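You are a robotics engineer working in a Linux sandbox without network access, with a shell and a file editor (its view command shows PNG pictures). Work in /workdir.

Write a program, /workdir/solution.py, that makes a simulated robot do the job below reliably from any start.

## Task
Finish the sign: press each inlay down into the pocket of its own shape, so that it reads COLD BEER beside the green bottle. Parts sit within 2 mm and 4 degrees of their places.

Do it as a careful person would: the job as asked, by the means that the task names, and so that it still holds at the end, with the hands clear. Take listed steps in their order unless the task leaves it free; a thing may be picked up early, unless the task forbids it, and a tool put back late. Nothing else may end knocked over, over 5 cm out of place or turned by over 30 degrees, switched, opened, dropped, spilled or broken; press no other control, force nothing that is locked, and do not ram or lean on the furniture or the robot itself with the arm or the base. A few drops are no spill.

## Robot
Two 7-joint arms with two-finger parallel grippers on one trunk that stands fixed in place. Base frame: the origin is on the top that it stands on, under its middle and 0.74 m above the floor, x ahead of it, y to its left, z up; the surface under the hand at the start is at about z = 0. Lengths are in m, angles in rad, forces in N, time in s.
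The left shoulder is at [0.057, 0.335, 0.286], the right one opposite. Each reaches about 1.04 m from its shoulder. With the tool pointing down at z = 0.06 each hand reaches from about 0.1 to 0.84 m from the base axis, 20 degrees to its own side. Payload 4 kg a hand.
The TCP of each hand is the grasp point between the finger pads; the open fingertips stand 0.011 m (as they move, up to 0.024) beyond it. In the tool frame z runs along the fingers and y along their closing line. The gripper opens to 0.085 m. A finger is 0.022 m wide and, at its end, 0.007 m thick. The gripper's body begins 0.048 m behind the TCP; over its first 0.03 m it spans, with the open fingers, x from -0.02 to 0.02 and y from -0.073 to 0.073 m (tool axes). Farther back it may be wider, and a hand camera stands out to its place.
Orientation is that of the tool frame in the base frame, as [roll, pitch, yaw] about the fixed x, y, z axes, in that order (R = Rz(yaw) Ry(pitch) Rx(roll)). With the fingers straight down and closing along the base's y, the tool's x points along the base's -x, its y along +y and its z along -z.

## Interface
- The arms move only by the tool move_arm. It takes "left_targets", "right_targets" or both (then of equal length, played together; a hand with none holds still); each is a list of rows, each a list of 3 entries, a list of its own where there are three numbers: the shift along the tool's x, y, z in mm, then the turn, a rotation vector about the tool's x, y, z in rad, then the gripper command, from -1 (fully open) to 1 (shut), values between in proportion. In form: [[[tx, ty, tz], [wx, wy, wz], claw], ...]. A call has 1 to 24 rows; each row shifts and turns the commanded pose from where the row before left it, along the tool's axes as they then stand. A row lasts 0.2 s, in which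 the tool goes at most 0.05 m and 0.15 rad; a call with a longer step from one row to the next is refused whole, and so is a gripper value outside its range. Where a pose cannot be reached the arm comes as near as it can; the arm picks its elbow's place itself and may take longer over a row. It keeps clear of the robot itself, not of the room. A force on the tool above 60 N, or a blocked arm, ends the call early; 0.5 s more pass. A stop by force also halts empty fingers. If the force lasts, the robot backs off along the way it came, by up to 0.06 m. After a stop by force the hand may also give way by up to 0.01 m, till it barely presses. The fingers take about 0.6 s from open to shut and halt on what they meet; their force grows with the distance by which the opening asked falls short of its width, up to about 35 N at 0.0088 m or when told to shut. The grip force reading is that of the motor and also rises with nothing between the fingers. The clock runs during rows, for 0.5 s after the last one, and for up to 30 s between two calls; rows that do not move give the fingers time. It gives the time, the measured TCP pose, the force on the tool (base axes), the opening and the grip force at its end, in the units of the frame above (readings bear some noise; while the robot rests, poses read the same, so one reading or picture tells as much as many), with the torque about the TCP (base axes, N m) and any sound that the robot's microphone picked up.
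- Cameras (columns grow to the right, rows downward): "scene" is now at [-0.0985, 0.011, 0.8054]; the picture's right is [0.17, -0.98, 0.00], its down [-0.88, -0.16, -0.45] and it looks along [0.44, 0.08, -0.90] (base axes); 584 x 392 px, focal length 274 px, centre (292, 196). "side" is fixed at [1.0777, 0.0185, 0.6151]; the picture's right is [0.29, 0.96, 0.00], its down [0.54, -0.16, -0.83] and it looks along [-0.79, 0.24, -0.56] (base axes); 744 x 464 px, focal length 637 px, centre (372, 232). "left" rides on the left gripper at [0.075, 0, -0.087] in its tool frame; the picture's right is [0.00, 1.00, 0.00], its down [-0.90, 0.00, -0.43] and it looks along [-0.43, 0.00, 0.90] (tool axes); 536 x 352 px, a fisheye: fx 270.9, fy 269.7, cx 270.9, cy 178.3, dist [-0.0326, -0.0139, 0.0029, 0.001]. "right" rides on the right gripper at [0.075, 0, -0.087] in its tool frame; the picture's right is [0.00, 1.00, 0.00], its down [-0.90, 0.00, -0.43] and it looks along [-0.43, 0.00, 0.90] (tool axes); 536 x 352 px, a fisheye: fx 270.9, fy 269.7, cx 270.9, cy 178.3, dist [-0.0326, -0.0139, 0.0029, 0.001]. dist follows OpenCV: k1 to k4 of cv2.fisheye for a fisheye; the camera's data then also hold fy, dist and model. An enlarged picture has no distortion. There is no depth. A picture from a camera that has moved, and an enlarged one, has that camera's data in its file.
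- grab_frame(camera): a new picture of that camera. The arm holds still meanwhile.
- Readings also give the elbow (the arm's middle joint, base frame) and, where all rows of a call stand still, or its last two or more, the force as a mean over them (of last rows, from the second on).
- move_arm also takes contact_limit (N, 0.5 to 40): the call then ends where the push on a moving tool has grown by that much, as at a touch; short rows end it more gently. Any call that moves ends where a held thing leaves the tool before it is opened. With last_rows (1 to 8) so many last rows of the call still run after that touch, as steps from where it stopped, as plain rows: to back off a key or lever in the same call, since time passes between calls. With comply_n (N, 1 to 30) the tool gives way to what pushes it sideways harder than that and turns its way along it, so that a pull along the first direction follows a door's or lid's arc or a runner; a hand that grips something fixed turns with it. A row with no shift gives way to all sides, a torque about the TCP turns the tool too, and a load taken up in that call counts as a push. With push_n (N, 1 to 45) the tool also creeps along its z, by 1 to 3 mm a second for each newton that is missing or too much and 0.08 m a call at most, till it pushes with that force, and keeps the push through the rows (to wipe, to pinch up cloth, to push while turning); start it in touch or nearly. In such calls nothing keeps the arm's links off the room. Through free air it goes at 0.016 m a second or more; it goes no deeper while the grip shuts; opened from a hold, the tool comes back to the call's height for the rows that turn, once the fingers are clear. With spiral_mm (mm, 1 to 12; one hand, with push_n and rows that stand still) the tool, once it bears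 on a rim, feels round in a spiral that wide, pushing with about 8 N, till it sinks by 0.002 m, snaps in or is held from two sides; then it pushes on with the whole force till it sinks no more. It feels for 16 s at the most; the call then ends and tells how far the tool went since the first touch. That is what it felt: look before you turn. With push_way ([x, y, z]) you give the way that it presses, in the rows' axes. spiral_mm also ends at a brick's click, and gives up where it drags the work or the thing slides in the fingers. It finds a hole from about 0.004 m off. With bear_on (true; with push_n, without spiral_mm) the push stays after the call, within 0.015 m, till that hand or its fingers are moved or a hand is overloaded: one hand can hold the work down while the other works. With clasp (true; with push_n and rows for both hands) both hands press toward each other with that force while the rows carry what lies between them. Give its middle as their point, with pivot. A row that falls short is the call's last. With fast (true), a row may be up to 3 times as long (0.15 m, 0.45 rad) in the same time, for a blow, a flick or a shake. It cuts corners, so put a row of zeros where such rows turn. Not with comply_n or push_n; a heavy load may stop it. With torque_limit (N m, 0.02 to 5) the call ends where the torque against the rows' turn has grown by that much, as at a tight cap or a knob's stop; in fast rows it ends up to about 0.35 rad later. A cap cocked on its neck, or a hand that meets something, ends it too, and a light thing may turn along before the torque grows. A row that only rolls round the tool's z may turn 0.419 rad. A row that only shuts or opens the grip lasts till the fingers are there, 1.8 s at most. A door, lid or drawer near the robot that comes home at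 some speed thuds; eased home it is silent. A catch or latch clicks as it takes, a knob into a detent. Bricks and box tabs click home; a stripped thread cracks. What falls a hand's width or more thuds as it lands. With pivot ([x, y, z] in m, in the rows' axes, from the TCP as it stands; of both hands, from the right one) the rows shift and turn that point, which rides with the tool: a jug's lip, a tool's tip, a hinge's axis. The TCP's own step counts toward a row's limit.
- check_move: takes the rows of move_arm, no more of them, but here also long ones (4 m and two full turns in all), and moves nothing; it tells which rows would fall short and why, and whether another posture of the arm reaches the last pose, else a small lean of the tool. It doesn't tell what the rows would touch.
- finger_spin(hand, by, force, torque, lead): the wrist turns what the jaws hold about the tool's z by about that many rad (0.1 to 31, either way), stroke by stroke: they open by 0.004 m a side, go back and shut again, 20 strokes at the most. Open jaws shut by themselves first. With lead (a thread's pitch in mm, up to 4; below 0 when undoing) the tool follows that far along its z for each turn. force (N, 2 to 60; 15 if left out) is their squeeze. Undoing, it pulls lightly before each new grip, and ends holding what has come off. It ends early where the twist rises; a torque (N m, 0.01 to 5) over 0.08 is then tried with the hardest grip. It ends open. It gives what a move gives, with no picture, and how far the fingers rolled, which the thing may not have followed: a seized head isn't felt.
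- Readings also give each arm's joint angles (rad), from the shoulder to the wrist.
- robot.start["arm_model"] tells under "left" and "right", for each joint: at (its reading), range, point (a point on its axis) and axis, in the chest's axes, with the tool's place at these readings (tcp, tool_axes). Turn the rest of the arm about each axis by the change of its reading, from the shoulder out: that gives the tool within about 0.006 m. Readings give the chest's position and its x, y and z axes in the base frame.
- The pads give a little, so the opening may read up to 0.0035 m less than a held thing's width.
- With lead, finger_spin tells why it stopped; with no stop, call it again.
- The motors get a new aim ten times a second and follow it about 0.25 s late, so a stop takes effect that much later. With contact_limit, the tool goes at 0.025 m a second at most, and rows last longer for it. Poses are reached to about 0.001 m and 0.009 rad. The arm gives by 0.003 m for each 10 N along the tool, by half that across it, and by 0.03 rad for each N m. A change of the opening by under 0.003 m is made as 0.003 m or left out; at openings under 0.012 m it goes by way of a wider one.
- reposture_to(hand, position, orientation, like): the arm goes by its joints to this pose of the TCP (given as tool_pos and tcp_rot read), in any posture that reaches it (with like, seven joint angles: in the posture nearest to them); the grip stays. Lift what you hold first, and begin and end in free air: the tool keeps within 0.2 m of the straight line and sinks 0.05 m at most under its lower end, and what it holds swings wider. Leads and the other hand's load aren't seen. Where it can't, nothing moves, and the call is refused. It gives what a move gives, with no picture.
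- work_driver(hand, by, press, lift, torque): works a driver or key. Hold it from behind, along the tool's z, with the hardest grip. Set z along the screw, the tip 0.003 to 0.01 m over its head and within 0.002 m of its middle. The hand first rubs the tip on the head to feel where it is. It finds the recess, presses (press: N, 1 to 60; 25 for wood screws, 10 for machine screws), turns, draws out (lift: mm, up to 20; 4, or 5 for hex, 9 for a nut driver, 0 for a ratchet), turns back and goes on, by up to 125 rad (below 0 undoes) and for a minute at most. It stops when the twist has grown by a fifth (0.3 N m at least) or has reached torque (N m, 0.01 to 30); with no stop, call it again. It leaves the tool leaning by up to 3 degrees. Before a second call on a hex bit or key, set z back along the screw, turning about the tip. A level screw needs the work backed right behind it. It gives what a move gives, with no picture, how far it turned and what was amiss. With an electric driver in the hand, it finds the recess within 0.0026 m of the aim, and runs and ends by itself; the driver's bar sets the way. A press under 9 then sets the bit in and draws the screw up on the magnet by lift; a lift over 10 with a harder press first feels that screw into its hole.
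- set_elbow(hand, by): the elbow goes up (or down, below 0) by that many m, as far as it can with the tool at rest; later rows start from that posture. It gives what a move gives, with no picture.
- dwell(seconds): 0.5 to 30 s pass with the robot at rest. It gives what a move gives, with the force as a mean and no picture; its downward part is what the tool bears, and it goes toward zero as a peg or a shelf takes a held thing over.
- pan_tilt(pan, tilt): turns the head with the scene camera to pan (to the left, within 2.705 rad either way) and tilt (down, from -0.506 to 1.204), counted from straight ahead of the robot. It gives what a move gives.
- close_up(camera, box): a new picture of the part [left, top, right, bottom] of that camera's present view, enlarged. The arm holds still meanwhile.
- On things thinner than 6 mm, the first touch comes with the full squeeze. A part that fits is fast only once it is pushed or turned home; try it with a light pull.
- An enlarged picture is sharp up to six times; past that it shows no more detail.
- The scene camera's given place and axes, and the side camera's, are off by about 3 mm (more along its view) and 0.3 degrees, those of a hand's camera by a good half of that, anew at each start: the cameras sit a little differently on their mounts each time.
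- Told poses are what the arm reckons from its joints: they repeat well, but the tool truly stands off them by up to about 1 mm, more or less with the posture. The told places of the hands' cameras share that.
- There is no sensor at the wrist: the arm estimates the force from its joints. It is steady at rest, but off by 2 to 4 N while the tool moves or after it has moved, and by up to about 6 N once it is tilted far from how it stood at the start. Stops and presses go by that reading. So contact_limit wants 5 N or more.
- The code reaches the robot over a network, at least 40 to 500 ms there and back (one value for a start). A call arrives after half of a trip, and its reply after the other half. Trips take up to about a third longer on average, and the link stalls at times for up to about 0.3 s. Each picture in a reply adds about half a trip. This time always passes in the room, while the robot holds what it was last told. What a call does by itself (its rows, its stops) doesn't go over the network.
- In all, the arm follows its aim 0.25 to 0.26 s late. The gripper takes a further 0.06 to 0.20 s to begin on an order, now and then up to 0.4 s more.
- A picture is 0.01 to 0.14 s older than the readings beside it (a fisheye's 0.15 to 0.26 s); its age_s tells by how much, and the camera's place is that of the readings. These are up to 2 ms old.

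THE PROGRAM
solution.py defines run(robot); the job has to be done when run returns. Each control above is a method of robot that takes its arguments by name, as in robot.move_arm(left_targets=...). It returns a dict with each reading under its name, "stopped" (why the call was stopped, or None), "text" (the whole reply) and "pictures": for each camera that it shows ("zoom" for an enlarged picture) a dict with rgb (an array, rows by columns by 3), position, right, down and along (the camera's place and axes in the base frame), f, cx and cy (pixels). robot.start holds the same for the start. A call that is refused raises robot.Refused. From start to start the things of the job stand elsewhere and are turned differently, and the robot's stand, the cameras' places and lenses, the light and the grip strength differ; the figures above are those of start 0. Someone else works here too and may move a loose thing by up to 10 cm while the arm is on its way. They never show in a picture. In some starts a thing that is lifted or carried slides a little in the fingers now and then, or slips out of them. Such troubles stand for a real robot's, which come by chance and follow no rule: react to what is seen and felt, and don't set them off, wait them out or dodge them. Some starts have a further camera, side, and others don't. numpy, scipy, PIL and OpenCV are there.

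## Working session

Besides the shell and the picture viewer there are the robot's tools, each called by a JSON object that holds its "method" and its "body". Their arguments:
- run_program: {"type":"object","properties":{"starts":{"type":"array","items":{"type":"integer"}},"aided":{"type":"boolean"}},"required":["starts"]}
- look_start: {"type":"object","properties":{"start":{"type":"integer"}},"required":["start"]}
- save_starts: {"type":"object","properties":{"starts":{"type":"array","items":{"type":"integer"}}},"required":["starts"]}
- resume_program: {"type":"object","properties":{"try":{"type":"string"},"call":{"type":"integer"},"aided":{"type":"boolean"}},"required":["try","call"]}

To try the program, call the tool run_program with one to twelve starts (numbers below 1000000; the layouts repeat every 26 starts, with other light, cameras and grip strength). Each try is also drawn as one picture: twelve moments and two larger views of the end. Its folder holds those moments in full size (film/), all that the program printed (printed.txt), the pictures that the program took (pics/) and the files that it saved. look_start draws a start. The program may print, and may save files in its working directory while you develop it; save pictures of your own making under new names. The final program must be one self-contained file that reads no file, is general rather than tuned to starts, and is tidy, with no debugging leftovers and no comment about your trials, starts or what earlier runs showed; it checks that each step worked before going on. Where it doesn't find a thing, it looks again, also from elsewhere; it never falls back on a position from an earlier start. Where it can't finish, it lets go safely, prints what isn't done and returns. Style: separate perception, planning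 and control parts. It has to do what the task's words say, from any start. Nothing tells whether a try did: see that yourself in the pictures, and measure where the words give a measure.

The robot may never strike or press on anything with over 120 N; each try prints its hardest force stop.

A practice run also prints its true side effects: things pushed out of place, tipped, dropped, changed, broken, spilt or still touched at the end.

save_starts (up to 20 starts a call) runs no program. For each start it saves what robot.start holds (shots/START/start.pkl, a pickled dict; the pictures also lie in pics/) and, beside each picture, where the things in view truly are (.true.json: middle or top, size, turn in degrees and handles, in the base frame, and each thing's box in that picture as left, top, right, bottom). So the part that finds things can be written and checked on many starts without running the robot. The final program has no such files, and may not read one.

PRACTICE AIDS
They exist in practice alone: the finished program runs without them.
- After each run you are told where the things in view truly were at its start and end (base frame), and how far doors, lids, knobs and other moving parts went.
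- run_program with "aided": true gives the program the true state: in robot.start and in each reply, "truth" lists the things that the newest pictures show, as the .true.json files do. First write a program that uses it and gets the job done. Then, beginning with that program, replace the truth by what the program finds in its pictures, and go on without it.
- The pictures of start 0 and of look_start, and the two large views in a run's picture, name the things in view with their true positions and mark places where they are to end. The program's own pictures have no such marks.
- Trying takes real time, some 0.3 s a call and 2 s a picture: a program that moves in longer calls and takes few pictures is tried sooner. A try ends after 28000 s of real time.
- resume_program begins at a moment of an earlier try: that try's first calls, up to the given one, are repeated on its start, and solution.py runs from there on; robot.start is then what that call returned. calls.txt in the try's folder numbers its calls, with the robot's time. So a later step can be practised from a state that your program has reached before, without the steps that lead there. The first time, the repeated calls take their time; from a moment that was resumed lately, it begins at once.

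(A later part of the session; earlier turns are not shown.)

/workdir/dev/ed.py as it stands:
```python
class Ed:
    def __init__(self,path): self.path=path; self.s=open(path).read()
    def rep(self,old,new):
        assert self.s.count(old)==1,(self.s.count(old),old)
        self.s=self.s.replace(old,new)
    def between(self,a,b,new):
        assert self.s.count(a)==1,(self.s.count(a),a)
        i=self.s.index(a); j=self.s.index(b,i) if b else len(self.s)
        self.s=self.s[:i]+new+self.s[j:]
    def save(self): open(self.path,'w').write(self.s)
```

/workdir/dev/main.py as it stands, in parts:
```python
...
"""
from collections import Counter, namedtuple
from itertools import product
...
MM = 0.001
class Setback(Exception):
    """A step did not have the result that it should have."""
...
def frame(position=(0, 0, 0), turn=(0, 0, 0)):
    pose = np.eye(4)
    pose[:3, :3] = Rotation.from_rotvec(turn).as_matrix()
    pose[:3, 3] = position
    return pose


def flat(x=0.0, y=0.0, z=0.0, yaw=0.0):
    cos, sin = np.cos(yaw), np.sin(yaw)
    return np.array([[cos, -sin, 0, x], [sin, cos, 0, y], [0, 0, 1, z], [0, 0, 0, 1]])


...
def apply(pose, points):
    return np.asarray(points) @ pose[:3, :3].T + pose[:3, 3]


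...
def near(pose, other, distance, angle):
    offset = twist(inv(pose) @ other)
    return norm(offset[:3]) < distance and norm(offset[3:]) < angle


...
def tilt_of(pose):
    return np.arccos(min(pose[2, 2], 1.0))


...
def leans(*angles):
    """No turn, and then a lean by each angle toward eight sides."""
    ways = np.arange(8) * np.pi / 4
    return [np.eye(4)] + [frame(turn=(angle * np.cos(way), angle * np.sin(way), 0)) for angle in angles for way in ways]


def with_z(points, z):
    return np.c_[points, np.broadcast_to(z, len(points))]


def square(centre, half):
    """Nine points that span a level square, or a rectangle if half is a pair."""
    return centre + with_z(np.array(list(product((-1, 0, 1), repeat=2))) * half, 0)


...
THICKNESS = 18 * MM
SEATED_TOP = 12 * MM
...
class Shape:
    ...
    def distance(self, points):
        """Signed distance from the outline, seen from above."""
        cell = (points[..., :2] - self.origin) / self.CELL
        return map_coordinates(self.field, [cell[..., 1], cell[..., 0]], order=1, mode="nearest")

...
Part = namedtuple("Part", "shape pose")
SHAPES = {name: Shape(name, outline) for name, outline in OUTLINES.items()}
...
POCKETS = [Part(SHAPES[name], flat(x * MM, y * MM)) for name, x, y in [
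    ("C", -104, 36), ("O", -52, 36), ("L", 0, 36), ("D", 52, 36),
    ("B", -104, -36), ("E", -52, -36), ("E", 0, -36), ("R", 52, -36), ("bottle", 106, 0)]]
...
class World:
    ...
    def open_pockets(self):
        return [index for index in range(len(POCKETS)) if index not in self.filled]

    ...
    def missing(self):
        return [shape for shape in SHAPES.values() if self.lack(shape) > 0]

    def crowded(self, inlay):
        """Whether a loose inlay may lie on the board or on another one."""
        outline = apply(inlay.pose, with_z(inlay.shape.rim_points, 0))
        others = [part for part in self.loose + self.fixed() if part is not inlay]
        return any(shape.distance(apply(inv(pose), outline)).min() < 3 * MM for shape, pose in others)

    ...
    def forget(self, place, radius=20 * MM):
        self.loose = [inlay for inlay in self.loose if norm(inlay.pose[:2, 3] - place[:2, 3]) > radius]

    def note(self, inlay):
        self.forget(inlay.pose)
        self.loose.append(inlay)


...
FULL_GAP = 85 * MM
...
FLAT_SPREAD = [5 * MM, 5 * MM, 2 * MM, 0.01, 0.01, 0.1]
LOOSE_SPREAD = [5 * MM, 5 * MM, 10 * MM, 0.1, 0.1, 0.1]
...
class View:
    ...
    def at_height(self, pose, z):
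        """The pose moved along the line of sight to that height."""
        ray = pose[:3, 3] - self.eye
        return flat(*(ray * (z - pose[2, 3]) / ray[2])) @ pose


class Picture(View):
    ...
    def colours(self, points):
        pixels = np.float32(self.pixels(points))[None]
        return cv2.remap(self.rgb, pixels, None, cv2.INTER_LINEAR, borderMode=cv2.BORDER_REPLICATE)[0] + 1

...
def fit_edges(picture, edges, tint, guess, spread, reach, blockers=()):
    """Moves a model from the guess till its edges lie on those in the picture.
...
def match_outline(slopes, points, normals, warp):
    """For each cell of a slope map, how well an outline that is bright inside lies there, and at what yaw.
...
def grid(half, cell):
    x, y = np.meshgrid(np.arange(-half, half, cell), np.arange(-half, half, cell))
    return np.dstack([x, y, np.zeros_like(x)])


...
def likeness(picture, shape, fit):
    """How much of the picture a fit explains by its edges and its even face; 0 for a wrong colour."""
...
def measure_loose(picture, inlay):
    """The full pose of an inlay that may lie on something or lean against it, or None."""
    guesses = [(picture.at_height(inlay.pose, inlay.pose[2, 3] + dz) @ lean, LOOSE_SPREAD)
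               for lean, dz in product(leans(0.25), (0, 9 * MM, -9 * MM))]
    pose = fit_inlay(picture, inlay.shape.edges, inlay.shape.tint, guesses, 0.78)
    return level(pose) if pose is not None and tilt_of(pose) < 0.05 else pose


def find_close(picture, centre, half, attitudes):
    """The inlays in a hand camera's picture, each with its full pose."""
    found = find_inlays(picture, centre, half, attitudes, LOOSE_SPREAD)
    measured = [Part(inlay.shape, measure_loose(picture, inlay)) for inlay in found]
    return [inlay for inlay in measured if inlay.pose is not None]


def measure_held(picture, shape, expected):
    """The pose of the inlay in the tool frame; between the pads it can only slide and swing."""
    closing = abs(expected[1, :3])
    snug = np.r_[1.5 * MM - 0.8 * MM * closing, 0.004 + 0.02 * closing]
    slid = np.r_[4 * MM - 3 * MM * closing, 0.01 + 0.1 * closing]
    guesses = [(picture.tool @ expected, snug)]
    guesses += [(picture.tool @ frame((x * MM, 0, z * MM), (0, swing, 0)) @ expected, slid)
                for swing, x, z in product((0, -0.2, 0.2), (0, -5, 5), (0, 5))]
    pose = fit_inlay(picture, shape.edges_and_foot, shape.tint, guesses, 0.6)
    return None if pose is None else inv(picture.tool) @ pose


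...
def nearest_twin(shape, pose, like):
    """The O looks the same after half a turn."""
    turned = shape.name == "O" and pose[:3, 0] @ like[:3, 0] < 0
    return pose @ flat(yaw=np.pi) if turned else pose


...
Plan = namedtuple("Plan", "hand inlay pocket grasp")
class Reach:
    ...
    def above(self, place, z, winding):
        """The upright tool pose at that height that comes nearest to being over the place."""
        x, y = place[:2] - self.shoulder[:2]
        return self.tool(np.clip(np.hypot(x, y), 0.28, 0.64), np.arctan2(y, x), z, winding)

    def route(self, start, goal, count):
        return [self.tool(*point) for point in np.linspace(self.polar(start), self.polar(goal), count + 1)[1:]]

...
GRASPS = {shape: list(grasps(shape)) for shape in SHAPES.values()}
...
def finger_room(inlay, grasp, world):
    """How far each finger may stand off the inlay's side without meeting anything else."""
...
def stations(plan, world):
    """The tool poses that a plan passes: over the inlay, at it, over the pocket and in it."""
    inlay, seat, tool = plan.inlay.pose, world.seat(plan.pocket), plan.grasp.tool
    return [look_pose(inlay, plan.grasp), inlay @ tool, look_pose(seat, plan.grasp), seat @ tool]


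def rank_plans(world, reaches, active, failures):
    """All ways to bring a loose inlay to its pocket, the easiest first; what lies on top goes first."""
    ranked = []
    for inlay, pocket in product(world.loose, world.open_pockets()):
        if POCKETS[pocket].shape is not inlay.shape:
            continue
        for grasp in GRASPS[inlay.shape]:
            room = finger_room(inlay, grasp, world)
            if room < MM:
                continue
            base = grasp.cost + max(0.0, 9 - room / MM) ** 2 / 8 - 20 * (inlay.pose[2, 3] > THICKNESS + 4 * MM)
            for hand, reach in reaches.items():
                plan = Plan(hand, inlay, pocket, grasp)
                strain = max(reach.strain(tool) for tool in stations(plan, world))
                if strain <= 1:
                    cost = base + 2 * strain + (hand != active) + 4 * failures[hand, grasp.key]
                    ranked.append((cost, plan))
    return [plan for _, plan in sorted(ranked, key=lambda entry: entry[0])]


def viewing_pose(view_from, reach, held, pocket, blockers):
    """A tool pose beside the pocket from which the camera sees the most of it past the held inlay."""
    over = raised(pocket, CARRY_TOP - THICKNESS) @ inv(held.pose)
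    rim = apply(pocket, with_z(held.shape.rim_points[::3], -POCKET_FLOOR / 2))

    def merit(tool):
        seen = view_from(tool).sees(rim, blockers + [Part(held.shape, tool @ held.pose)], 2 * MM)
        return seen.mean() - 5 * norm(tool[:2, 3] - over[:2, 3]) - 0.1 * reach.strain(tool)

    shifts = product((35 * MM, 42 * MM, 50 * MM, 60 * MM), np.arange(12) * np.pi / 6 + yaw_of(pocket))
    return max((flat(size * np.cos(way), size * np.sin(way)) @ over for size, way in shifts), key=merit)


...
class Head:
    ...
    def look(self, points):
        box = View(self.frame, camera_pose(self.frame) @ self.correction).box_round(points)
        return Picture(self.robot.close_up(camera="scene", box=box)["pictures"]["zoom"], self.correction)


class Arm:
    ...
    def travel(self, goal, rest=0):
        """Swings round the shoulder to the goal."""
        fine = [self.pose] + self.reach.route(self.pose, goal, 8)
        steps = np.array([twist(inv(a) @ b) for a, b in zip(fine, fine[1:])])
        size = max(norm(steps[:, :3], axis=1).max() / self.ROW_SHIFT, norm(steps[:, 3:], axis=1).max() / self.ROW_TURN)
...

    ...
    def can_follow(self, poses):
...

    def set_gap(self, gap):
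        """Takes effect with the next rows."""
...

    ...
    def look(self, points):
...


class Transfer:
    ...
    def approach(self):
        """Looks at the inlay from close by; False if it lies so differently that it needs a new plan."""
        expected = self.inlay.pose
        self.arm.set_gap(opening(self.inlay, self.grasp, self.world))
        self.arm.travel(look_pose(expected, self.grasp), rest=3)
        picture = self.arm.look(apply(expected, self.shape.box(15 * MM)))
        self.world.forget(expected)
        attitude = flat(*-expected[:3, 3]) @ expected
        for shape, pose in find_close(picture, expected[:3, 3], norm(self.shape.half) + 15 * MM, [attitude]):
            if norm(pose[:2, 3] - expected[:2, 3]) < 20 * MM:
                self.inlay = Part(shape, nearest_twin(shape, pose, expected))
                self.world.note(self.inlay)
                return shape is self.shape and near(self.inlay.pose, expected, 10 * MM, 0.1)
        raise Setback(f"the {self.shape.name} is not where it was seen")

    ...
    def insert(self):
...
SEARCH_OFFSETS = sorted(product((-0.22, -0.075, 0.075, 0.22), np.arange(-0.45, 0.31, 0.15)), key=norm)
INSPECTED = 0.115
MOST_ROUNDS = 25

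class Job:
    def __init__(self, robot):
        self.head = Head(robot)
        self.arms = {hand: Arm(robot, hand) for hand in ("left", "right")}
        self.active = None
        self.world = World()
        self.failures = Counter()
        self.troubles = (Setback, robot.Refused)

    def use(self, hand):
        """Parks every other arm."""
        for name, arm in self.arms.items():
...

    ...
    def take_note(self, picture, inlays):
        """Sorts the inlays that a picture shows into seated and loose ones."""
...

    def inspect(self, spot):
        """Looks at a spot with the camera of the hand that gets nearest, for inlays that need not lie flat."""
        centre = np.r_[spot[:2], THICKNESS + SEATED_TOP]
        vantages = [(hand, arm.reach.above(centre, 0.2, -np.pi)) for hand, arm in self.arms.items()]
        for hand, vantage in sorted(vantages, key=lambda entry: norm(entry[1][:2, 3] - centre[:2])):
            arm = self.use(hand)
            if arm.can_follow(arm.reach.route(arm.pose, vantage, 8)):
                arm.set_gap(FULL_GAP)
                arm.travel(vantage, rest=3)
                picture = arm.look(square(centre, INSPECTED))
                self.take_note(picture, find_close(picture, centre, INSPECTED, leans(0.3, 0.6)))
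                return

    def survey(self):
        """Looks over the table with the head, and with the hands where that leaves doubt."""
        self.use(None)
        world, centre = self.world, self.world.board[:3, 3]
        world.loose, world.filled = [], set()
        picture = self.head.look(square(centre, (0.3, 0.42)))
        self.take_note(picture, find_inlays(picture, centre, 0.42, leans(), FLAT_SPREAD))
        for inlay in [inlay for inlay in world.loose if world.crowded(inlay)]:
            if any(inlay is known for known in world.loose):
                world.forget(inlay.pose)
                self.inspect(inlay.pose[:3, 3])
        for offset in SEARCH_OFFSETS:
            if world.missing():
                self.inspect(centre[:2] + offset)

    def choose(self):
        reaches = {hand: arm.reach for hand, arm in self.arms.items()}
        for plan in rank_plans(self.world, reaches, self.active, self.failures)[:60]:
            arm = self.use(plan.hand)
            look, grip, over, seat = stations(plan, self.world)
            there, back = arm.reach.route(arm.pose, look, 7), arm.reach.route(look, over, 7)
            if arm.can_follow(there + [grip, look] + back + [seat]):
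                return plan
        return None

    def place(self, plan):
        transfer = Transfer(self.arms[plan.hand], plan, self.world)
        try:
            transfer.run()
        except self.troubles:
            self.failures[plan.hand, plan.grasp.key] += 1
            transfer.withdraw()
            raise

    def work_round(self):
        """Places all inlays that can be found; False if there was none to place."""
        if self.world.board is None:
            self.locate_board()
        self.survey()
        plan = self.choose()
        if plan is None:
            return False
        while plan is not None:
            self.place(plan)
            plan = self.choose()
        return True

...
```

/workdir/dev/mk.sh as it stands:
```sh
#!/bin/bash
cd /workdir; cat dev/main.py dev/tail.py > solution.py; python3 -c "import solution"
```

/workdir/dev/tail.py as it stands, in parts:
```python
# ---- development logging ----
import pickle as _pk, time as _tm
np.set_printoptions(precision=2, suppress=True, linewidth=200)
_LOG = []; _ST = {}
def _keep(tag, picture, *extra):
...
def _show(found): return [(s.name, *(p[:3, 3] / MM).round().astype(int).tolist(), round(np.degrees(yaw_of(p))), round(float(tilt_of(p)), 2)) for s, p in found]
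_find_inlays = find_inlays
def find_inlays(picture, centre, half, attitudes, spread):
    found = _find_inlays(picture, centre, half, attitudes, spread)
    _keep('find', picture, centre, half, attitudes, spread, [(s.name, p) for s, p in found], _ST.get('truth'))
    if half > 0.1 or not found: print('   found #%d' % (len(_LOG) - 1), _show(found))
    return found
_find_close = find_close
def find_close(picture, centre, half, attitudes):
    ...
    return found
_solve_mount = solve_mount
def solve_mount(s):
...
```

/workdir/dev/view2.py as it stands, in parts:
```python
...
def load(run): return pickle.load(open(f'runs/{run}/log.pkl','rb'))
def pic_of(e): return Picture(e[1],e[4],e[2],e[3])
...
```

View /workdir/m1.png

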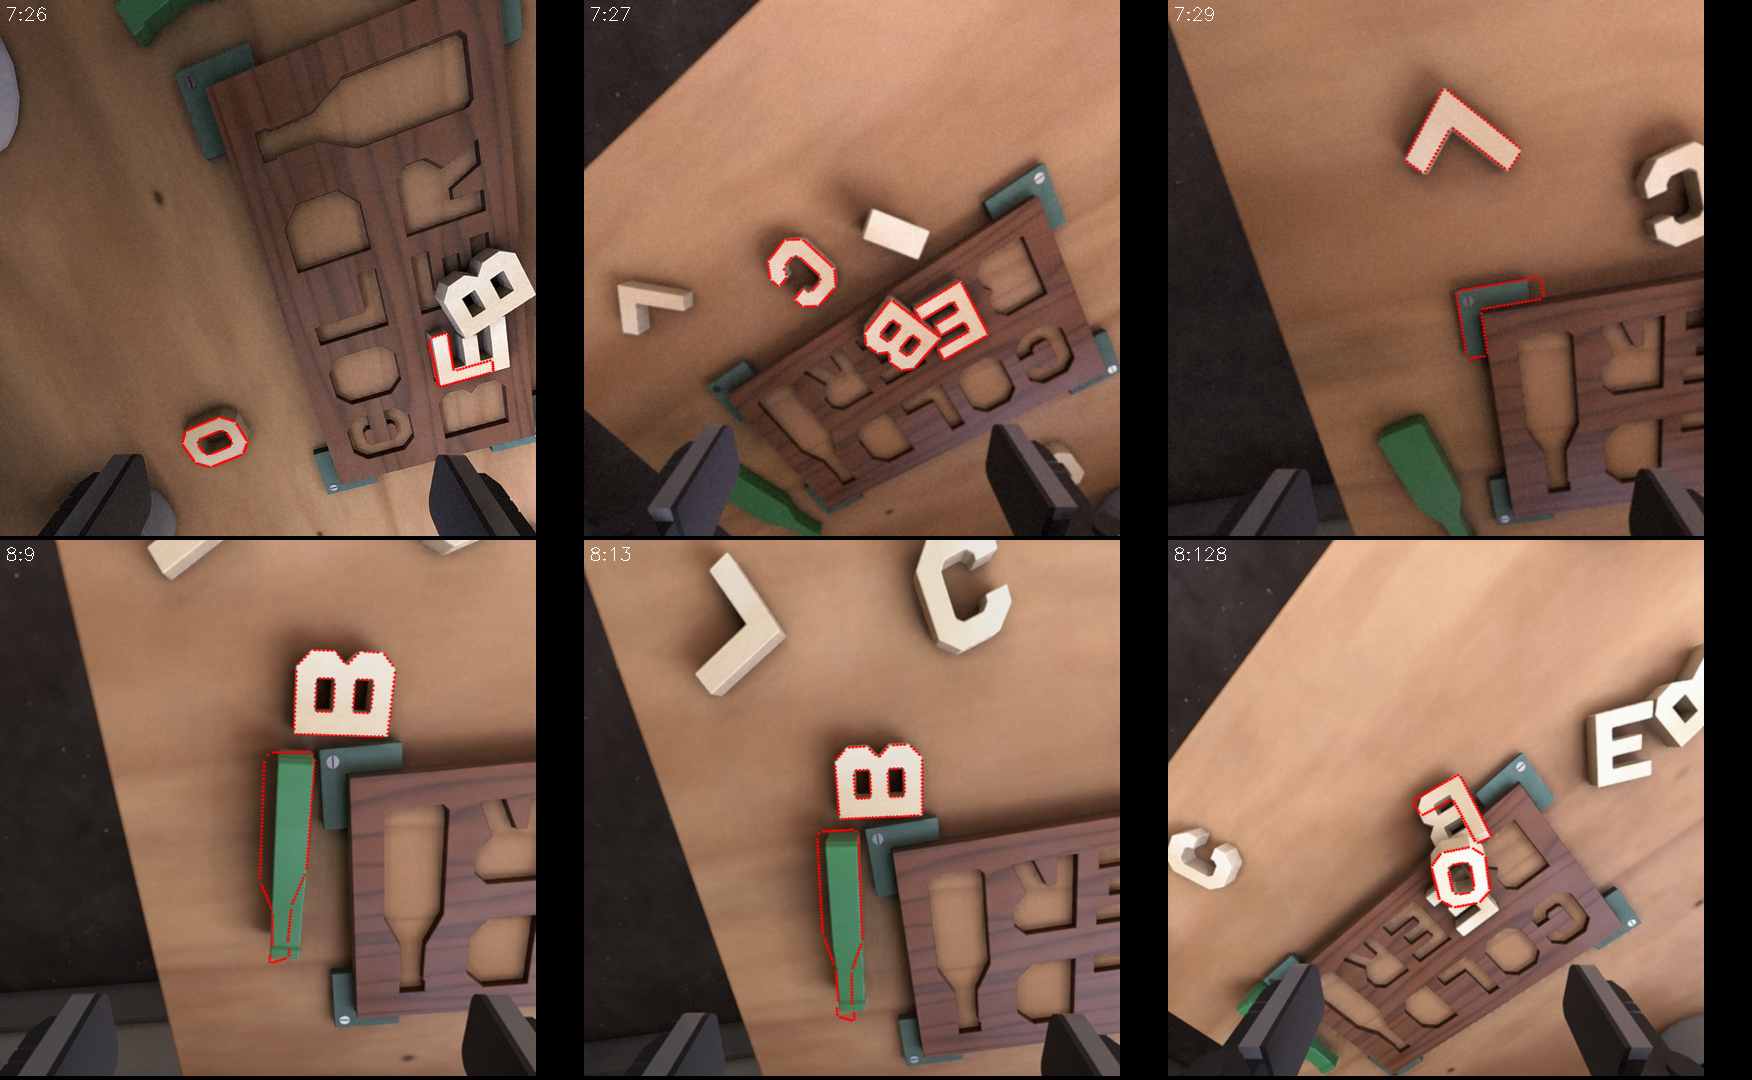

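```bash
cd /workdir; rm runs/013_start*/log.pkl; rm -rf runs/013_start*/pics; cat > dev/t16.py <<'E'
import sys,pickle,time; sys.path.insert(0,'dev')
from view2 import *
import main
def name_of(t): return 'bottle' if 'bottle' in t['name'] else t['name'][7].upper()
seen=set(); out=[]
for f in sys.argv[1:]:
    L=pickle.load(open(f'dev/{f}.pkl','rb'))
    for i,e in enumerate(L):
        centre,half,att,spread,found,truth=e[5]
        if len(att)==1 or not found: continue
        truth=[t for t in truth if 'inlay' in t['name']]
        key=(tuple((centre/0.01).round()),e[1]['position'][1]//0.05,tuple(sorted((name_of(t),round(t['centre'][0],2),round(t['centre'][1],2)) for t in truth if max(abs(np.array(t['centre'][:2])-centre[:2]))<0.13)))
        if key in seen: continue
        seen.add(key); out.append(e)
        pic=pic_of(e)
        for n,p in found:
            sh=SHAPES[n]; fit=fit_edges(pic,sh.edges,sh.tint,p,LOOSE_SPREAD,0.5*MM)
            mid=apply(p,[[0,0,-.009]])[0]
            ok=[t for t in truth if name_of(t)==n and norm(np.array(t['centre'][:2])-mid[:2])<0.01 and t['tilt']!=90]
            face=pic.colours(apply(p,sh.face)); ar=pic.colours(apply(p,with_z(sh.rim_points+sh.rim_normals*6*MM,0)))
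            low=apply(p,with_z(sh.points,-THICKNESS))[:,2].min()
            if not ok or fit.support<0.88 or abs(np.degrees(tilt_of(p))-min(ok[0]['tilt'],180-ok[0]['tilt']))>7:
                print(f,len(out)-1,n,'TRUE tilt %d'%ok[0]['tilt'] if ok else 'false','sup %.2f'%fit.support,'like %.2f'%(likeness(pic,sh,fit)/(2*len(sh.points)+1.5*len(sh.face))),'off %d'%(max(abs(p[:2,3]-centre[:2]))/MM),'low %d'%(low/MM),'tilt %d'%np.degrees(tilt_of(p)),'br %.2f'%(np.median(face@sh.tint)/np.median(ar@sh.tint)))
    del L
pickle.dump(out,open('dev/insp.pkl','wb')); print(len(out))
E
python3 dev/t16.py t7 t8
```

```text
t7 0 E TRUE tilt 31 sup 0.81 like 0.73 off 5 low 14 tilt 15 br 3.47
t7 1 E TRUE tilt 30 sup 0.73 like 0.60 off 85 low 12 tilt 12 br 2.94
t7 2 E TRUE tilt 30 sup 0.79 like 0.70 off 2 low 1 tilt 34 br 3.67
t7 4 L false sup 0.71 like 0.59 off 104 low 4 tilt 19 br 2.84
t7 7 L false sup 0.57 like -0.05 off 20 low 13 tilt 17 br 1.09
t7 19 L false sup 0.52 like 0.15 off 99 low 1 tilt 20 br 2.39
t7 22 L false sup 0.59 like 0.34 off 103 low 2 tilt 21 br 3.21
t7 24 L TRUE tilt 0 sup 0.98 like 0.97 off 86 low -6 tilt 13 br 2.43
t7 24 L false sup 0.72 like 0.19 off 19 low 15 tilt 19 br 1.10
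t7 25 L false sup 0.70 like 0.47 off 105 low 1 tilt 17 br 3.56
t7 30 L false sup 0.48 like 0.18 off 103 low -1 tilt 31 br 3.24
t7 30 L false sup 0.71 like 0.59 off 99 low 0 tilt 21 br 3.29
t7 32 L false sup 0.59 like 0.35 off 104 low 1 tilt 18 br 3.18
t7 33 L TRUE tilt 0 sup 0.98 like 0.98 off 86 low -7 tilt 13 br 2.40
t7 33 L false sup 0.67 like 0.09 off 20 low 15 tilt 16 br 1.09
t7 34 L false sup 0.70 like 0.47 off 104 low 1 tilt 17 br 3.53
t7 36 L false sup 0.51 like 0.33 off 104 low 2 tilt 19 br 3.15
t7 39 L false sup 0.58 like -0.01 off 20 low 15 tilt 16 br 1.14
t7 41 L false sup 0.69 like 0.49 off 99 low 3 tilt 12 br 2.07
t7 43 L false sup 0.34 like 0.04 off 42 low 15 tilt 36 br 1.58
t7 44 O TRUE tilt 180 sup 0.82 like 0.67 off 97 low 7 tilt 9 br 3.50
t7 44 L false sup 0.70 like 0.47 off 105 low 1 tilt 17 br 3.50
t7 45 L false sup 0.57 like 0.23 off 112 low 0 tilt 35 br 3.27
t7 46 C false sup 0.35 like 0.00 off 108 low 0 tilt 35 br 3.44
t7 48 L TRUE tilt 0 sup 0.98 like 0.97 off 87 low -6 tilt 12 br 2.44
t7 48 L false sup 0.68 like 0.13 off 20 low 12 tilt 17 br 1.12
t8 50 bottle false sup 0.31 like 0.11 off 6 low -1 tilt 39 br -2.27
t8 52 bottle false sup 0.36 like 0.14 off 37 low -11 tilt 39 br -2.24
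t8 59 D TRUE tilt 0 sup 1.00 like 1.00 off 103 low -5 tilt 11 br 1.89
t8 63 O false sup 0.55 like 0.00 off 41 low 7 tilt 26 br 1.33
t8 67 D TRUE tilt 0 sup 1.00 like 1.00 off 103 low -6 tilt 12 br 1.87
t8 69 bottle false sup 0.39 like 0.12 off 2 low 3 tilt 41 br -2.14
t8 70 L false sup 0.65 like 0.46 off 103 low 0 tilt 21 br 2.98
t8 72 bottle false sup 0.41 like 0.18 off 37 low -13 tilt 41 br -2.22
t8 73 L false sup 0.53 like 0.36 off 104 low 5 tilt 15 br 2.50
t8 77 bottle false sup 0.41 like 0.14 off 8 low -7 tilt 45 br -2.32
t8 79 L false sup 0.67 like 0.49 off 25 low 16 tilt 13 br 2.03
t8 80 bottle false sup 0.39 like 0.14 off 2 low 2 tilt 40 br -2.24
t8 81 L false sup 0.63 like 0.38 off 104 low 0 tilt 22 br 2.76
t8 82 L false sup 0.75 like 0.60 off 89 low 3 tilt 18 br 1.79
t8 83 L false sup 0.57 like 0.30 off 104 low 8 tilt 27 br 2.73
t8 84 L false sup 0.72 like 0.58 off 51 low -1 tilt 25 br 2.16
t8 87 B TRUE tilt 29 sup 0.86 like 0.82 off 2 low 0 tilt 28 br 2.43
t8 87 L false sup 0.96 like 0.90 off 118 low 3 tilt 10 br 2.16
t8 88 L false sup 0.64 like 0.46 off 104 low 0 tilt 21 br 2.76
t8 89 B TRUE tilt 29 sup 0.86 like 0.82 off 88 low 1 tilt 29 br 2.43
t8 90 L false sup 0.71 like 0.61 off 107 low 5 tilt 14 br 2.16
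t8 91 B TRUE tilt 29 sup 0.87 like 0.83 off 60 low 1 tilt 29 br 2.47
t8 93 B TRUE tilt 0 sup 0.81 like 0.76 off 106 low 11 tilt 0 br 3.07
t8 95 L false sup 0.61 like 0.39 off 104 low 0 tilt 20 br 3.12
t8 97 L false sup 0.67 like 0.55 off 106 low 6 tilt 15 br 2.27
t8 100 bottle false sup 0.38 like 0.08 off 3 low 3 tilt 42 br -2.29
t8 102 O false sup 0.59 like 0.33 off 52 low 4 tilt 32 br 3.25
t8 102 L false sup 0.53 like 0.35 off 105 low 2 tilt 19 br 3.17
t8 104 O false sup 0.73 like 0.39 off 95 low 13 tilt 8 br 3.05
t8 105 bottle false sup 0.43 like 0.19 off 37 low -11 tilt 39 br -2.34
t8 106 L false sup 0.68 like 0.56 off 106 low 6 tilt 15 br 2.13
t8 109 bottle false sup 0.38 like 0.12 off 2 low 1 tilt 41 br -2.28
t8 110 D TRUE tilt 0 sup 1.00 like 1.00 off 51 low 9 tilt 7 br 3.28
t8 110 C TRUE tilt 0 sup 0.70 like 0.59 off 95 low 15 tilt 11 br 3.90
t8 111 L false sup 0.92 like 0.89 off 52 low 3 tilt 13 br 3.64
t8 111 D false sup 0.59 like 0.31 off 105 low 2 tilt 30 br 2.81
t8 111 L false sup 0.59 like 0.36 off 104 low 2 tilt 29 br 2.26
t8 113 bottle false sup 0.33 like 0.16 off 37 low 4 tilt 38 br -2.29
t8 115 L false sup 0.89 like 0.86 off 103 low -2 tilt 9 br 3.26
t8 117 L false sup 0.58 like 0.39 off 96 low 6 tilt 16 br 3.71
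t8 118 bottle false sup 0.35 like 0.07 off 6 low 0 tilt 37 br -2.07
t8 119 D TRUE tilt 0 sup 1.00 like 1.00 off 51 low 8 tilt 8 br 3.28
t8 119 L false sup 0.56 like 0.38 off 105 low 0 tilt 26 br 3.45
t8 119 L false sup 0.62 like 0.42 off 104 low 0 tilt 21 br 3.09
t8 120 D TRUE tilt 0 sup 0.57 like 0.29 off 106 low 0 tilt 30 br 2.85
t8 122 L false sup 0.53 like 0.36 off 105 low 5 tilt 15 br 2.56
t8 123 L false sup 0.51 like 0.16 off 111 low 0 tilt 35 br 3.15
t8 124 bottle false sup 0.38 like 0.11 off 1 low 2 tilt 41 br -2.19
t8 125 D TRUE tilt 0 sup 1.00 like 1.00 off 51 low 8 tilt 7 br 3.31
t8 125 L false sup 0.64 like 0.44 off 104 low -1 tilt 20 br 3.42
t8 125 L false sup 0.61 like 0.40 off 104 low 0 tilt 20 br 3.07
t8 125 D false sup 0.59 like 0.22 off 107 low -4 tilt 31 br 3.24
t8 126 L TRUE tilt 0 sup 0.98 like 0.98 off 46 low 4 tilt 16 br 2.59
t8 126 L false sup 0.59 like 0.30 off 112 low 1 tilt 27 br 3.11
t8 128 bottle false sup 0.38 like 0.15 off 35 low 6 tilt 40 br -2.30
t8 130 bottle false sup 0.38 like 0.11 off 2 low 4 tilt 41 br -2.25
t8 131 D TRUE tilt 0 sup 1.00 like 1.00 off 51 low 8 tilt 7 br 3.42
t8 131 L false sup 0.62 like 0.40 off 104 low -3 tilt 20 br 3.51
t8 131 L false sup 0.71 like 0.57 off 104 low 4 tilt 19 br 3.22
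t8 131 L false sup 0.46 like 0.20 off 104 low 2 tilt 32 br 3.05
t8 132 D TRUE tilt 0 sup 0.59 like 0.32 off 105 low 0 tilt 29 br 2.93
t8 133 bottle false sup 0.35 like 0.16 off 37 low 5 tilt 37 br -2.26
134
```

```bash
cd /workdir/dev; rm t7.pkl t8.pkl; python3 - <<'E'
from ed import Ed
e=Ed('main.py')
e.between('def likeness','def fit_inlay','''def likeness(picture, shape, fit):
    """How much of the picture a fit explains by its edges and its even face; 0 for a wrong colour."""
    face = picture.colours(apply(fit.pose, shape.face))
    around = picture.colours(apply(fit.pose, with_z(shape.rim_points + shape.rim_normals * 6 * MM, 0)))
    colour = red, green, blue = np.median(face, axis=0)
    paler = blue / red > 1.22 * np.percentile(around[:, 2] / around[:, 0], 25)
    if not (green > 1.25 * red and green > 1.15 * blue if shape.green else paler and green < 1.1 * red):
        return 0.0
    even = np.mean(norm(face - colour, axis=1) < 0.18 * norm(colour))
    return len(shape.points) * (5 * fit.support - 3) + len(shape.face) * (3 * even - 1.5)


def find_inlays(picture, centre, half, attitudes, spread, least_likeness):
    """The inlays whose top is within half of the centre, about at its height, and leans about like an attitude.

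    The first attitude is the likeliest one.
    """
    cell = 2 * MM
    places, ray = grid(half, cell) + centre, picture.eye - centre
    matches = []
    for shape in SHAPES.values():
        slopes = picture.slopes(shape.tint, places)
        for attitude in attitudes:
            warp = (attitude[:2, :2] - np.outer(ray[:2] / ray[2], attitude[2, :2])) / cell
            scores, yaws = match_outline(slopes, shape.points, shape.normals, warp)
            trust = 1.0 if attitude is attitudes[0] else 0.93
            matches.append((scores * trust, yaws, shape, attitude, trust))
    promise = np.max([(scores - 0.72) * len(shape.points) for scores, _, shape, *_ in matches], axis=0)
    found = []
    while promise.max() > 0:
        spot = norm(places - places[np.unravel_index(promise.argmax(), promise.shape)], axis=-1) < 5 * MM
        promise[spot] = 0
        ranked = sorted(matches, key=lambda match: -match[0][spot].max())[:10]
        readings = []
        for (scores, yaws, shape, attitude, trust), flip in product(ranked, (0, np.pi)):
            best = scores[spot].argmax()
            if scores[spot][best] > ranked[0][0][spot].max() - 0.12:
                guess = flat(*places[spot][best]) @ attitude @ flat(yaw=yaws[spot][best] + flip)
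                fit = fit_edges(picture, shape.edges, shape.tint, guess, spread, 3 * MM)
                readings.append((trust * likeness(picture, shape, fit), Part(shape, fit.pose)))
        merit, inlay = max(readings, key=lambda reading: reading[0])
        if merit > least_likeness:
            found.append(inlay)
            local = apply(inv(picture.at_height(inlay.pose, centre[2])), places)
            promise[inlay.shape.distance(local) < 14 * MM] = 0
    return found


''')
e.save()
E
cd ..; cat > dev/t17.py <<'E'
import sys,pickle,time; sys.path.insert(0,'dev')
from view2 import *
import main
def name_of(t): return 'bottle' if 'bottle' in t['name'] else t['name'][7].upper()
print({n:2*len(s.points)+1.5*len(s.face) for n,s in SHAPES.items()})
L=pickle.load(open('dev/insp.pkl','rb'))
k=int(sys.argv[1]); good=0
for i,e in list(enumerate(L))[k::2]:
    centre,half,att,spread,found,truth=e[5]
    truth=[t for t in truth if 'inlay' in t['name'] and max(abs(np.array(t['centre'][:2])-centre[:2]))<0.095]
    pic=pic_of(e)
    found=[f for f in find_inlays(pic,centre,half,leans(0.3,0.6),LOOSE_SPREAD,200) if max(abs(f.pose[:2,3]-centre[:2]))<0.085]
    hit=set()
    for sh,p in found:
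        n=sh.name; fit=fit_edges(pic,sh.edges,sh.tint,p,LOOSE_SPREAD,0.5*MM)
        mid=apply(p,[[0,0,-.009]])[0]
        ok=[t for t in truth if name_of(t)==n and norm(np.array(t['centre'][:2])-mid[:2])<0.01 and t['tilt']!=90]
        hit|={id(t) for t in ok}; lk=likeness(pic,sh,fit)
        if not ok or lk<450 or abs(np.degrees(tilt_of(p))-min(ok[0]['tilt'],180-ok[0]['tilt']))>5 or abs(mid[2]-ok[0]['centre'][2])>0.004:
            print(i,n,'TRUE tilt %d dz %d'%(ok[0]['tilt'],(mid[2]-ok[0]['centre'][2])/MM) if ok else 'false','sup %.2f'%fit.support,'like %d'%lk,'off %d'%(max(abs(p[:2,3]-centre[:2]))/MM),'tilt %d'%np.degrees(tilt_of(p)))
        else: good+=1
    for t in truth:
        if id(t) not in hit and t['tilt']!=90 and max(abs(np.array(t['centre'][:2])-centre[:2]))<0.078: print(i,'MISSED',name_of(t),t['centre'],t['tilt'])
print('good',good)
E
time (python3 dev/t17.py 0 > /tmp/a.txt & python3 dev/t17.py 1 > /tmp/b.txt; wait); cat /tmp/a.txt /tmp/b.txt
```

```text
{'C': 664.0, 'O': 746.0, 'L': 590.0, 'D': 804.0, 'B': 894.5, 'E': 842.0, 'R': 830.0, 'bottle': 1590.0}
0 E TRUE tilt 31 dz 14 sup 0.81 like 613 off 5 tilt 15
2 E TRUE tilt 30 dz 4 sup 0.79 like 585 off 2 tilt 34
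30 MISSED C [0.192, 0.036, 0.026] 61
34 MISSED C [0.192, 0.036, 0.026] 61
40 MISSED C [0.192, 0.036, 0.026] 60
46 R TRUE tilt 0 dz 5 sup 1.00 like 830 off 50 tilt 0
62 E TRUE tilt 180 dz 4 sup 1.00 like 842 off 2 tilt 3
72 bottle false sup 0.41 like 290 off 37 tilt 41
74 MISSED B [0.324, 0.021, 0.034] 89
82 MISSED E [0.321, 0.079, 0.021] 0
84 O TRUE tilt 13 dz -4 sup 0.88 like 631 off 83 tilt 11
84 L false sup 0.72 like 340 off 51 tilt 25
84 MISSED B [0.378, 0.042, 0.02] 30
86 E TRUE tilt 180 dz 4 sup 1.00 like 842 off 2 tilt 3
102 MISSED D [0.25, 0.182, 0.021] 0
126 L TRUE tilt 0 dz 4 sup 0.95 like 552 off 46 tilt 1
128 bottle false sup 0.42 like 291 off 37 tilt 40
good 60
{'C': 664.0, 'O': 746.0, 'L': 590.0, 'D': 804.0, 'B': 894.5, 'E': 842.0, 'R': 830.0, 'bottle': 1590.0}
21 MISSED C [0.192, 0.036, 0.026] 61
25 MISSED C [0.192, 0.036, 0.026] 61
31 MISSED C [0.192, 0.036, 0.026] 61
35 MISSED C [0.192, 0.036, 0.026] 60
57 E TRUE tilt 0 dz 6 sup 0.99 like 825 off 72 tilt 2
79 L false sup 0.67 like 286 off 25 tilt 13
79 MISSED B [0.378, 0.042, 0.02] 30
79 MISSED E [0.321, 0.079, 0.021] 0
101 MISSED D [0.25, 0.182, 0.021] 0
105 bottle false sup 0.43 like 294 off 37 tilt 39
113 bottle false sup 0.33 like 256 off 37 tilt 38
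133 bottle false sup 0.35 like 253 off 37 tilt 37
good 65
real	4m53.723s
user	9m34.137s
sys	0m1.917s
```

```bash
cd /workdir/dev; python3 - <<'E'
from ed import Ed
e=Ed('main.py')
e.rep('''def find_inlays(picture, centre, half, attitudes, spread, least_likeness):''','''def find_inlays(picture, centre, half, attitudes, spread=LOOSE_SPREAD, least_likeness=400):''')
e.between('def find_close','def measure_held','')
e.between("        for shape, pose in find_close(picture, expected","        raise Setback(f\"the {self.shape.name} is not where",'''        for inlay in find_inlays(picture, expected[:3, 3], norm(self.shape.half) + 20 * MM, [attitude], least_likeness=0):
            pose = measure_loose(picture, inlay)
            if pose is not None and norm(pose[:2, 3] - expected[:2, 3]) < 20 * MM:
                self.inlay = Part(inlay.shape, nearest_twin(inlay.shape, pose, expected))
                self.world.note(self.inlay)
                return inlay.shape is self.shape and near(self.inlay.pose, expected, 10 * MM, 0.1)
''')
e.between('def rank_plans','def viewing_pose','''def discouragement(plan, failed):
    """The cost of being like plans that have failed: the same grasp, or the same place."""
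    return sum(4 * (other.hand == plan.hand and other.grasp.key == plan.grasp.key)
               + 10 * (norm(other.inlay.pose[:2, 3] - plan.inlay.pose[:2, 3]) < 10 * MM) for other in failed)


def rank_plans(world, reaches, active, failed):
    """All ways to bring a loose inlay to its pocket, the easiest first; what lies on top goes first."""
    ranked = []
    for inlay, pocket in product(world.loose, world.open_pockets()):
        if POCKETS[pocket].shape is not inlay.shape:
            continue
        urgency = max(0.0, (inlay.pose[2, 3] - THICKNESS) / MM - 5)
        for grasp in GRASPS[inlay.shape]:
            room = finger_room(inlay, grasp, world)
            if room < MM:
                continue
            base = grasp.cost + max(0.0, 9 - room / MM) ** 2 / 8 - urgency
            for hand, reach in reaches.items():
                plan = Plan(hand, inlay, pocket, grasp)
                strain = max(reach.strain(tool) for tool in stations(plan, world))
                if strain <= 1:
                    ranked.append((base + 2 * strain + (hand != active) + discouragement(plan, failed), plan))
    return [plan for _, plan in sorted(ranked, key=lambda entry: entry[0])]


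''')
e.rep("        self.failures = Counter()\n","        self.failed = []\n")
e.rep("self.active, self.failures)","self.active, self.failed)")
e.rep("            self.failures[plan.hand, plan.grasp.key] += 1\n","            self.failed.append(plan)\n")
e.rep("from collections import Counter, namedtuple","from collections import namedtuple")
e.between("    def inspect(self, spot):","    def choose",'''    def inspect(self, spot):
        """Looks at a spot with the camera of the nearer hand, for inlays that need not lie flat."""
        centre = np.r_[spot[:2], THICKNESS + SEATED_TOP]
        for hand in sorted(self.arms, key=lambda name: norm(self.arms[name].reach.shoulder - centre)):
            arm = self.use(hand)
            vantage = arm.reach.above(centre, 0.2, -np.pi)
            if arm.can_follow(arm.reach.route(arm.pose, vantage, 16)):
                arm.set_gap(FULL_GAP)
                arm.travel(vantage, rest=3)
                picture = arm.look(square(centre, INSPECTED + 30 * MM))
                inlays = find_inlays(picture, centre, INSPECTED + 30 * MM, leans(0.3, 0.6))
                self.take_note(picture, [inlay for inlay in inlays
                                         if abs(inlay.pose[:2, 3] - centre[:2]).max() < INSPECTED])
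                return

    def inspect_anew(self, inlays):
        for inlay in inlays:
            if any(inlay is known for known in self.world.loose):
                self.world.forget(inlay.pose)
                self.inspect(inlay.pose[:3, 3])

    def survey(self):
        """Looks over the table with the head, and with a hand where an inlay may lie on something."""
        self.use(None)
        world, centre = self.world, self.world.board[:3, 3]
        world.loose, world.filled = [], set()
        picture = self.head.look(square(centre, (0.3, 0.42)))
        self.take_note(picture, find_inlays(picture, centre, 0.42, leans(), FLAT_SPREAD, least_likeness=0))
        self.inspect_anew([inlay for inlay in world.loose if world.crowded(inlay)])
        for offset in SEARCH_OFFSETS[:BY_THE_BOARD]:
            if len(world.loose) < len(world.open_pockets()):
                self.inspect(centre[:2] + offset)

    def search(self):
        """Looks with the hands at the inlays that are left over, and all over the table for missing ones."""
        self.inspect_anew(self.world.loose[:])
        for offset in SEARCH_OFFSETS:
            if self.world.missing():
                self.inspect(self.world.board[:2, 3] + offset)

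''')
e.rep("INSPECTED = 0.115\n","BY_THE_BOARD = 6\nINSPECTED = 0.085\n")
e.rep('''        plan = self.choose()
        if plan is None:
            return False
''','''        plan = self.choose()
        if plan is None and self.world.open_pockets():
            self.search()
            plan = self.choose()
        if plan is None:
            return False
''')
e.save()
t=Ed('tail.py')
t.between('_find_inlays = find_inlays','_solve_mount =','''_find_inlays = find_inlays
def find_inlays(picture, centre, half, attitudes, spread=LOOSE_SPREAD, least_likeness=400):
    found = _find_inlays(picture, centre, half, attitudes, spread, least_likeness)
    _keep('find', picture, centre, half, attitudes, spread, [(s.name, p) for s, p in found], _ST.get('truth'))
    if half > 0.1 or not found: print('   found #%d' % (len(_LOG) - 1) if len(attitudes) == 1 else '   INSPECT #%d %s' % (len(_LOG) - 1, (centre / MM).round()), _show(found))
    return found
''')
t.rep("import pickle as _pk, time as _tm","import pickle as _pk, time as _tm\nfrom collections import Counter")
t.save()
E
cd ..; sed -n '/^def _show/,/^_solve/p' dev/tail.py; dev/mk.sh; awk 'length>120' dev/main.py; grep -h -B4 -A2 "not in the fingers\|made out in the fingers\|did not arrive" runs/008_start1/printed.txt runs/010_start*/printed.txt | cut -c1-260
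```

```text
def _show(found): return [(s.name, *(p[:3, 3] / MM).round().astype(int).tolist(), round(np.degrees(yaw_of(p))), round(float(tilt_of(p)), 2)) for s, p in found]
_find_inlays = find_inlays
def find_inlays(picture, centre, half, attitudes, spread=LOOSE_SPREAD, least_likeness=400):
    found = _find_inlays(picture, centre, half, attitudes, spread, least_likeness)
    _keep('find', picture, centre, half, attitudes, spread, [(s.name, p) for s, p in found], _ST.get('truth'))
    if half > 0.1 or not found: print('   found #%d' % (len(_LOG) - 1) if len(attitudes) == 1 else '   INSPECT #%d %s' % (len(_LOG) - 1, (centre / MM).round()), _show(found))
    return found
_solve_mount = solve_mount
            between = [flat(*shift * share) @ start @ frame(turn=turn * share) for share in np.linspace(0, 1, count + 1)]
        for inlay in find_inlays(picture, expected[:3, 3], norm(self.shape.half) + 20 * MM, [attitude], least_likeness=0):
   pocket E [ 0.3 -0.1  0.6 -0.3 -0.3  0.8] sup 0.93
   !! 106.3 ["right joints allow a turn about the tool's z of: [4.538, -3.316]", 'stopped in row 8 (right hand): the held thing left the tool; the commanded pose is now the measured one']
   !! 107.7 ["right joints allow a turn about the tool's z of: [4.538, -3.316]"]
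   !! 109.1 ["right joints allow a turn about the tool's z of: [4.538, -3.316]"]
the right arm did not arrive (stopped in row 8 (right hand): the held thing left the tool; the commanded pose is now the measured one)
   !! 113.1 ["right joints allow a turn about the tool's z of: [4.887, -2.618]"]
   !! 114.2 ['right hand out of reach, approached as far as the arm can: row 1']
--
   press 10 [ 0.5 -0.  14.1  0.2 -2.3 -4.5] F [-0.3, -0.5, 2.3] gap 0.0479
   !! 243.3 ['the left tool went since the first touch: [0.0003, -0.0013, 0.0]']
   press 20 [ -0.7  -0.9  13.8  -0.8 -11.3   0.5] F [-1.2, 0.4, 2.3] gap 0.0479
   !! 248.5 ['stopped in row 5 (left hand): the held thing left the tool; the commanded pose is now the measured one']
the left arm did not arrive (stopped in row 5 (left hand): the held thing left the tool; the commanded pose is now the measured one)
the O does not go into its pocket
   found [('E', 328, 78, 19, 90), ('E', 328, 131, 19, 91), ('R', 328, 184, 19, 90), ('B', 329, 25, 19, 90), ('bottle', 259, 317, 18, -91), ('D', 472, -124, 18, -56), ('O', 244, 32, 19, 76), ('C', 442, 233, 18, 100), ('L', 520, 311, 18, 1)]
--
   press 20 [ 0.5 -0.2 11.6 -0.1  1.2  2.9] F [1.6, 0.6, 1.0] gap 0.048
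   fit R [ 0.2 -0.4 -0.4 -0.9  1.9  2.1] sup 1.00 #45
PLAN t=297 left ('C', 0, 0) cost 0.0 at [444. 190.  18.] room 11.5 q [0.646, 0.351, 0.166, 2.283, -0.106, 0.515, -1.967]
   fit C [ 0.1 -0.  -0.2  5.4 -4.5  3.2] sup 0.89 #47
the C is not in the fingers
   found [('E', 327, 78, 19, 90), ('E', 327, 130, 19, 90), ('bottle', 155, 284, 19, 164), ('R', 328, 184, 19, 90), ('B', 338, 328, 18, 160), ('D', 428, 32, 18, -168), ('O', 254, 79, 19, 89), ('C', 433, 260, 18, -106), ('L', 467, 300, 18, -109)]
   check: right hand would fall short: row 7, 8, 9, 10 (row 7: the arm would meet the robot's body; short by 0.024 m and 0.07 rad; another posture of the arm reaches the last pose)
--
mount [ 0.2 -0.  -2.7  2.9  2.1  1. ] board [ 284.8  129.5   18.     0.     0.  1571.4] [array([-0. , -0. ,  0.1, -1.4,  3.9,  0.3]), array([ 0. ,  0. , -0.2,  0.3,  2.2, -0.3])]
   found [('E', 419, 41, 18, -171), ('E', 452, 111, 18, 104), ('R', 260, -57, 18, 89), ('B', 370, 341, 18, 46), ('D', 450, -36, 18, -58), ('O', 114, -40, 17, 38), ('bottle', 191, 348, 18, 85), ('C', 472, 214, 18, -58), ('L', 476, 322, 18, -123)]
PLAN t=48 left ('E', 0, 0) cost 0.0 at [419.  41.  18.] room 11.5 q [-1.258, 0.232, 0.058, 1.787, -0.016, 1.126, 1.59]
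   fit E [ 0.   0.  -0.  -0.2 -1.9  0.1] sup 1.00 #6
the E is not in the fingers
   found [('E', 396, 92, 18, -167), ('E', 452, 111, 18, 104), ('R', 260, -57, 18, 89), ('B', 370, 341, 18, 46), ('D', 450, -36, 18, -58), ('D', 114, -41, 18, -142), ('bottle', 191, 348, 18, 85), ('C', 472, 214, 18, -58), ('L', 476, 322, 18, -123)]
PLAN t=75 left ('E', 0, 3.141592653589793) cost 0.0 at [396.  92.  18.] room 11.5 q [-0.747, 0.255, 0.705, 1.803, -0.182, 1.148, -0.639]
```

```bash
cd /workdir/dev; python3 - <<'E'
from ed import Ed
e=Ed('main.py')
e.rep('''            between = [flat(*shift * share) @ start @ frame(turn=turn * share) for share in np.linspace(0, 1, count + 1)]
''','''            shares = np.linspace(0, 1, count + 1)
            between = [flat(*shift * share) @ start @ frame(turn=turn * share) for share in shares]
''')
e.rep('''        attitude = flat(*-expected[:3, 3]) @ expected
        for inlay in find_inlays(picture, expected[:3, 3], norm(self.shape.half) + 20 * MM, [attitude], least_likeness=0):
''','''        centre, attitude = expected[:3, 3], flat(*-expected[:3, 3]) @ expected
        for inlay in find_inlays(picture, centre, norm(self.shape.half) + 20 * MM, [attitude], least_likeness=0):
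''')
e.rep("norm(pose[:2, 3] - expected[:2, 3]) < 20 * MM","norm(pose[:2, 3] - centre[:2]) < 20 * MM")
e.save()
E
cd ..; echo 'MOST_ROUNDS = 10' >> dev/tail.py; dev/mk.sh
```

```text
(no output)
```

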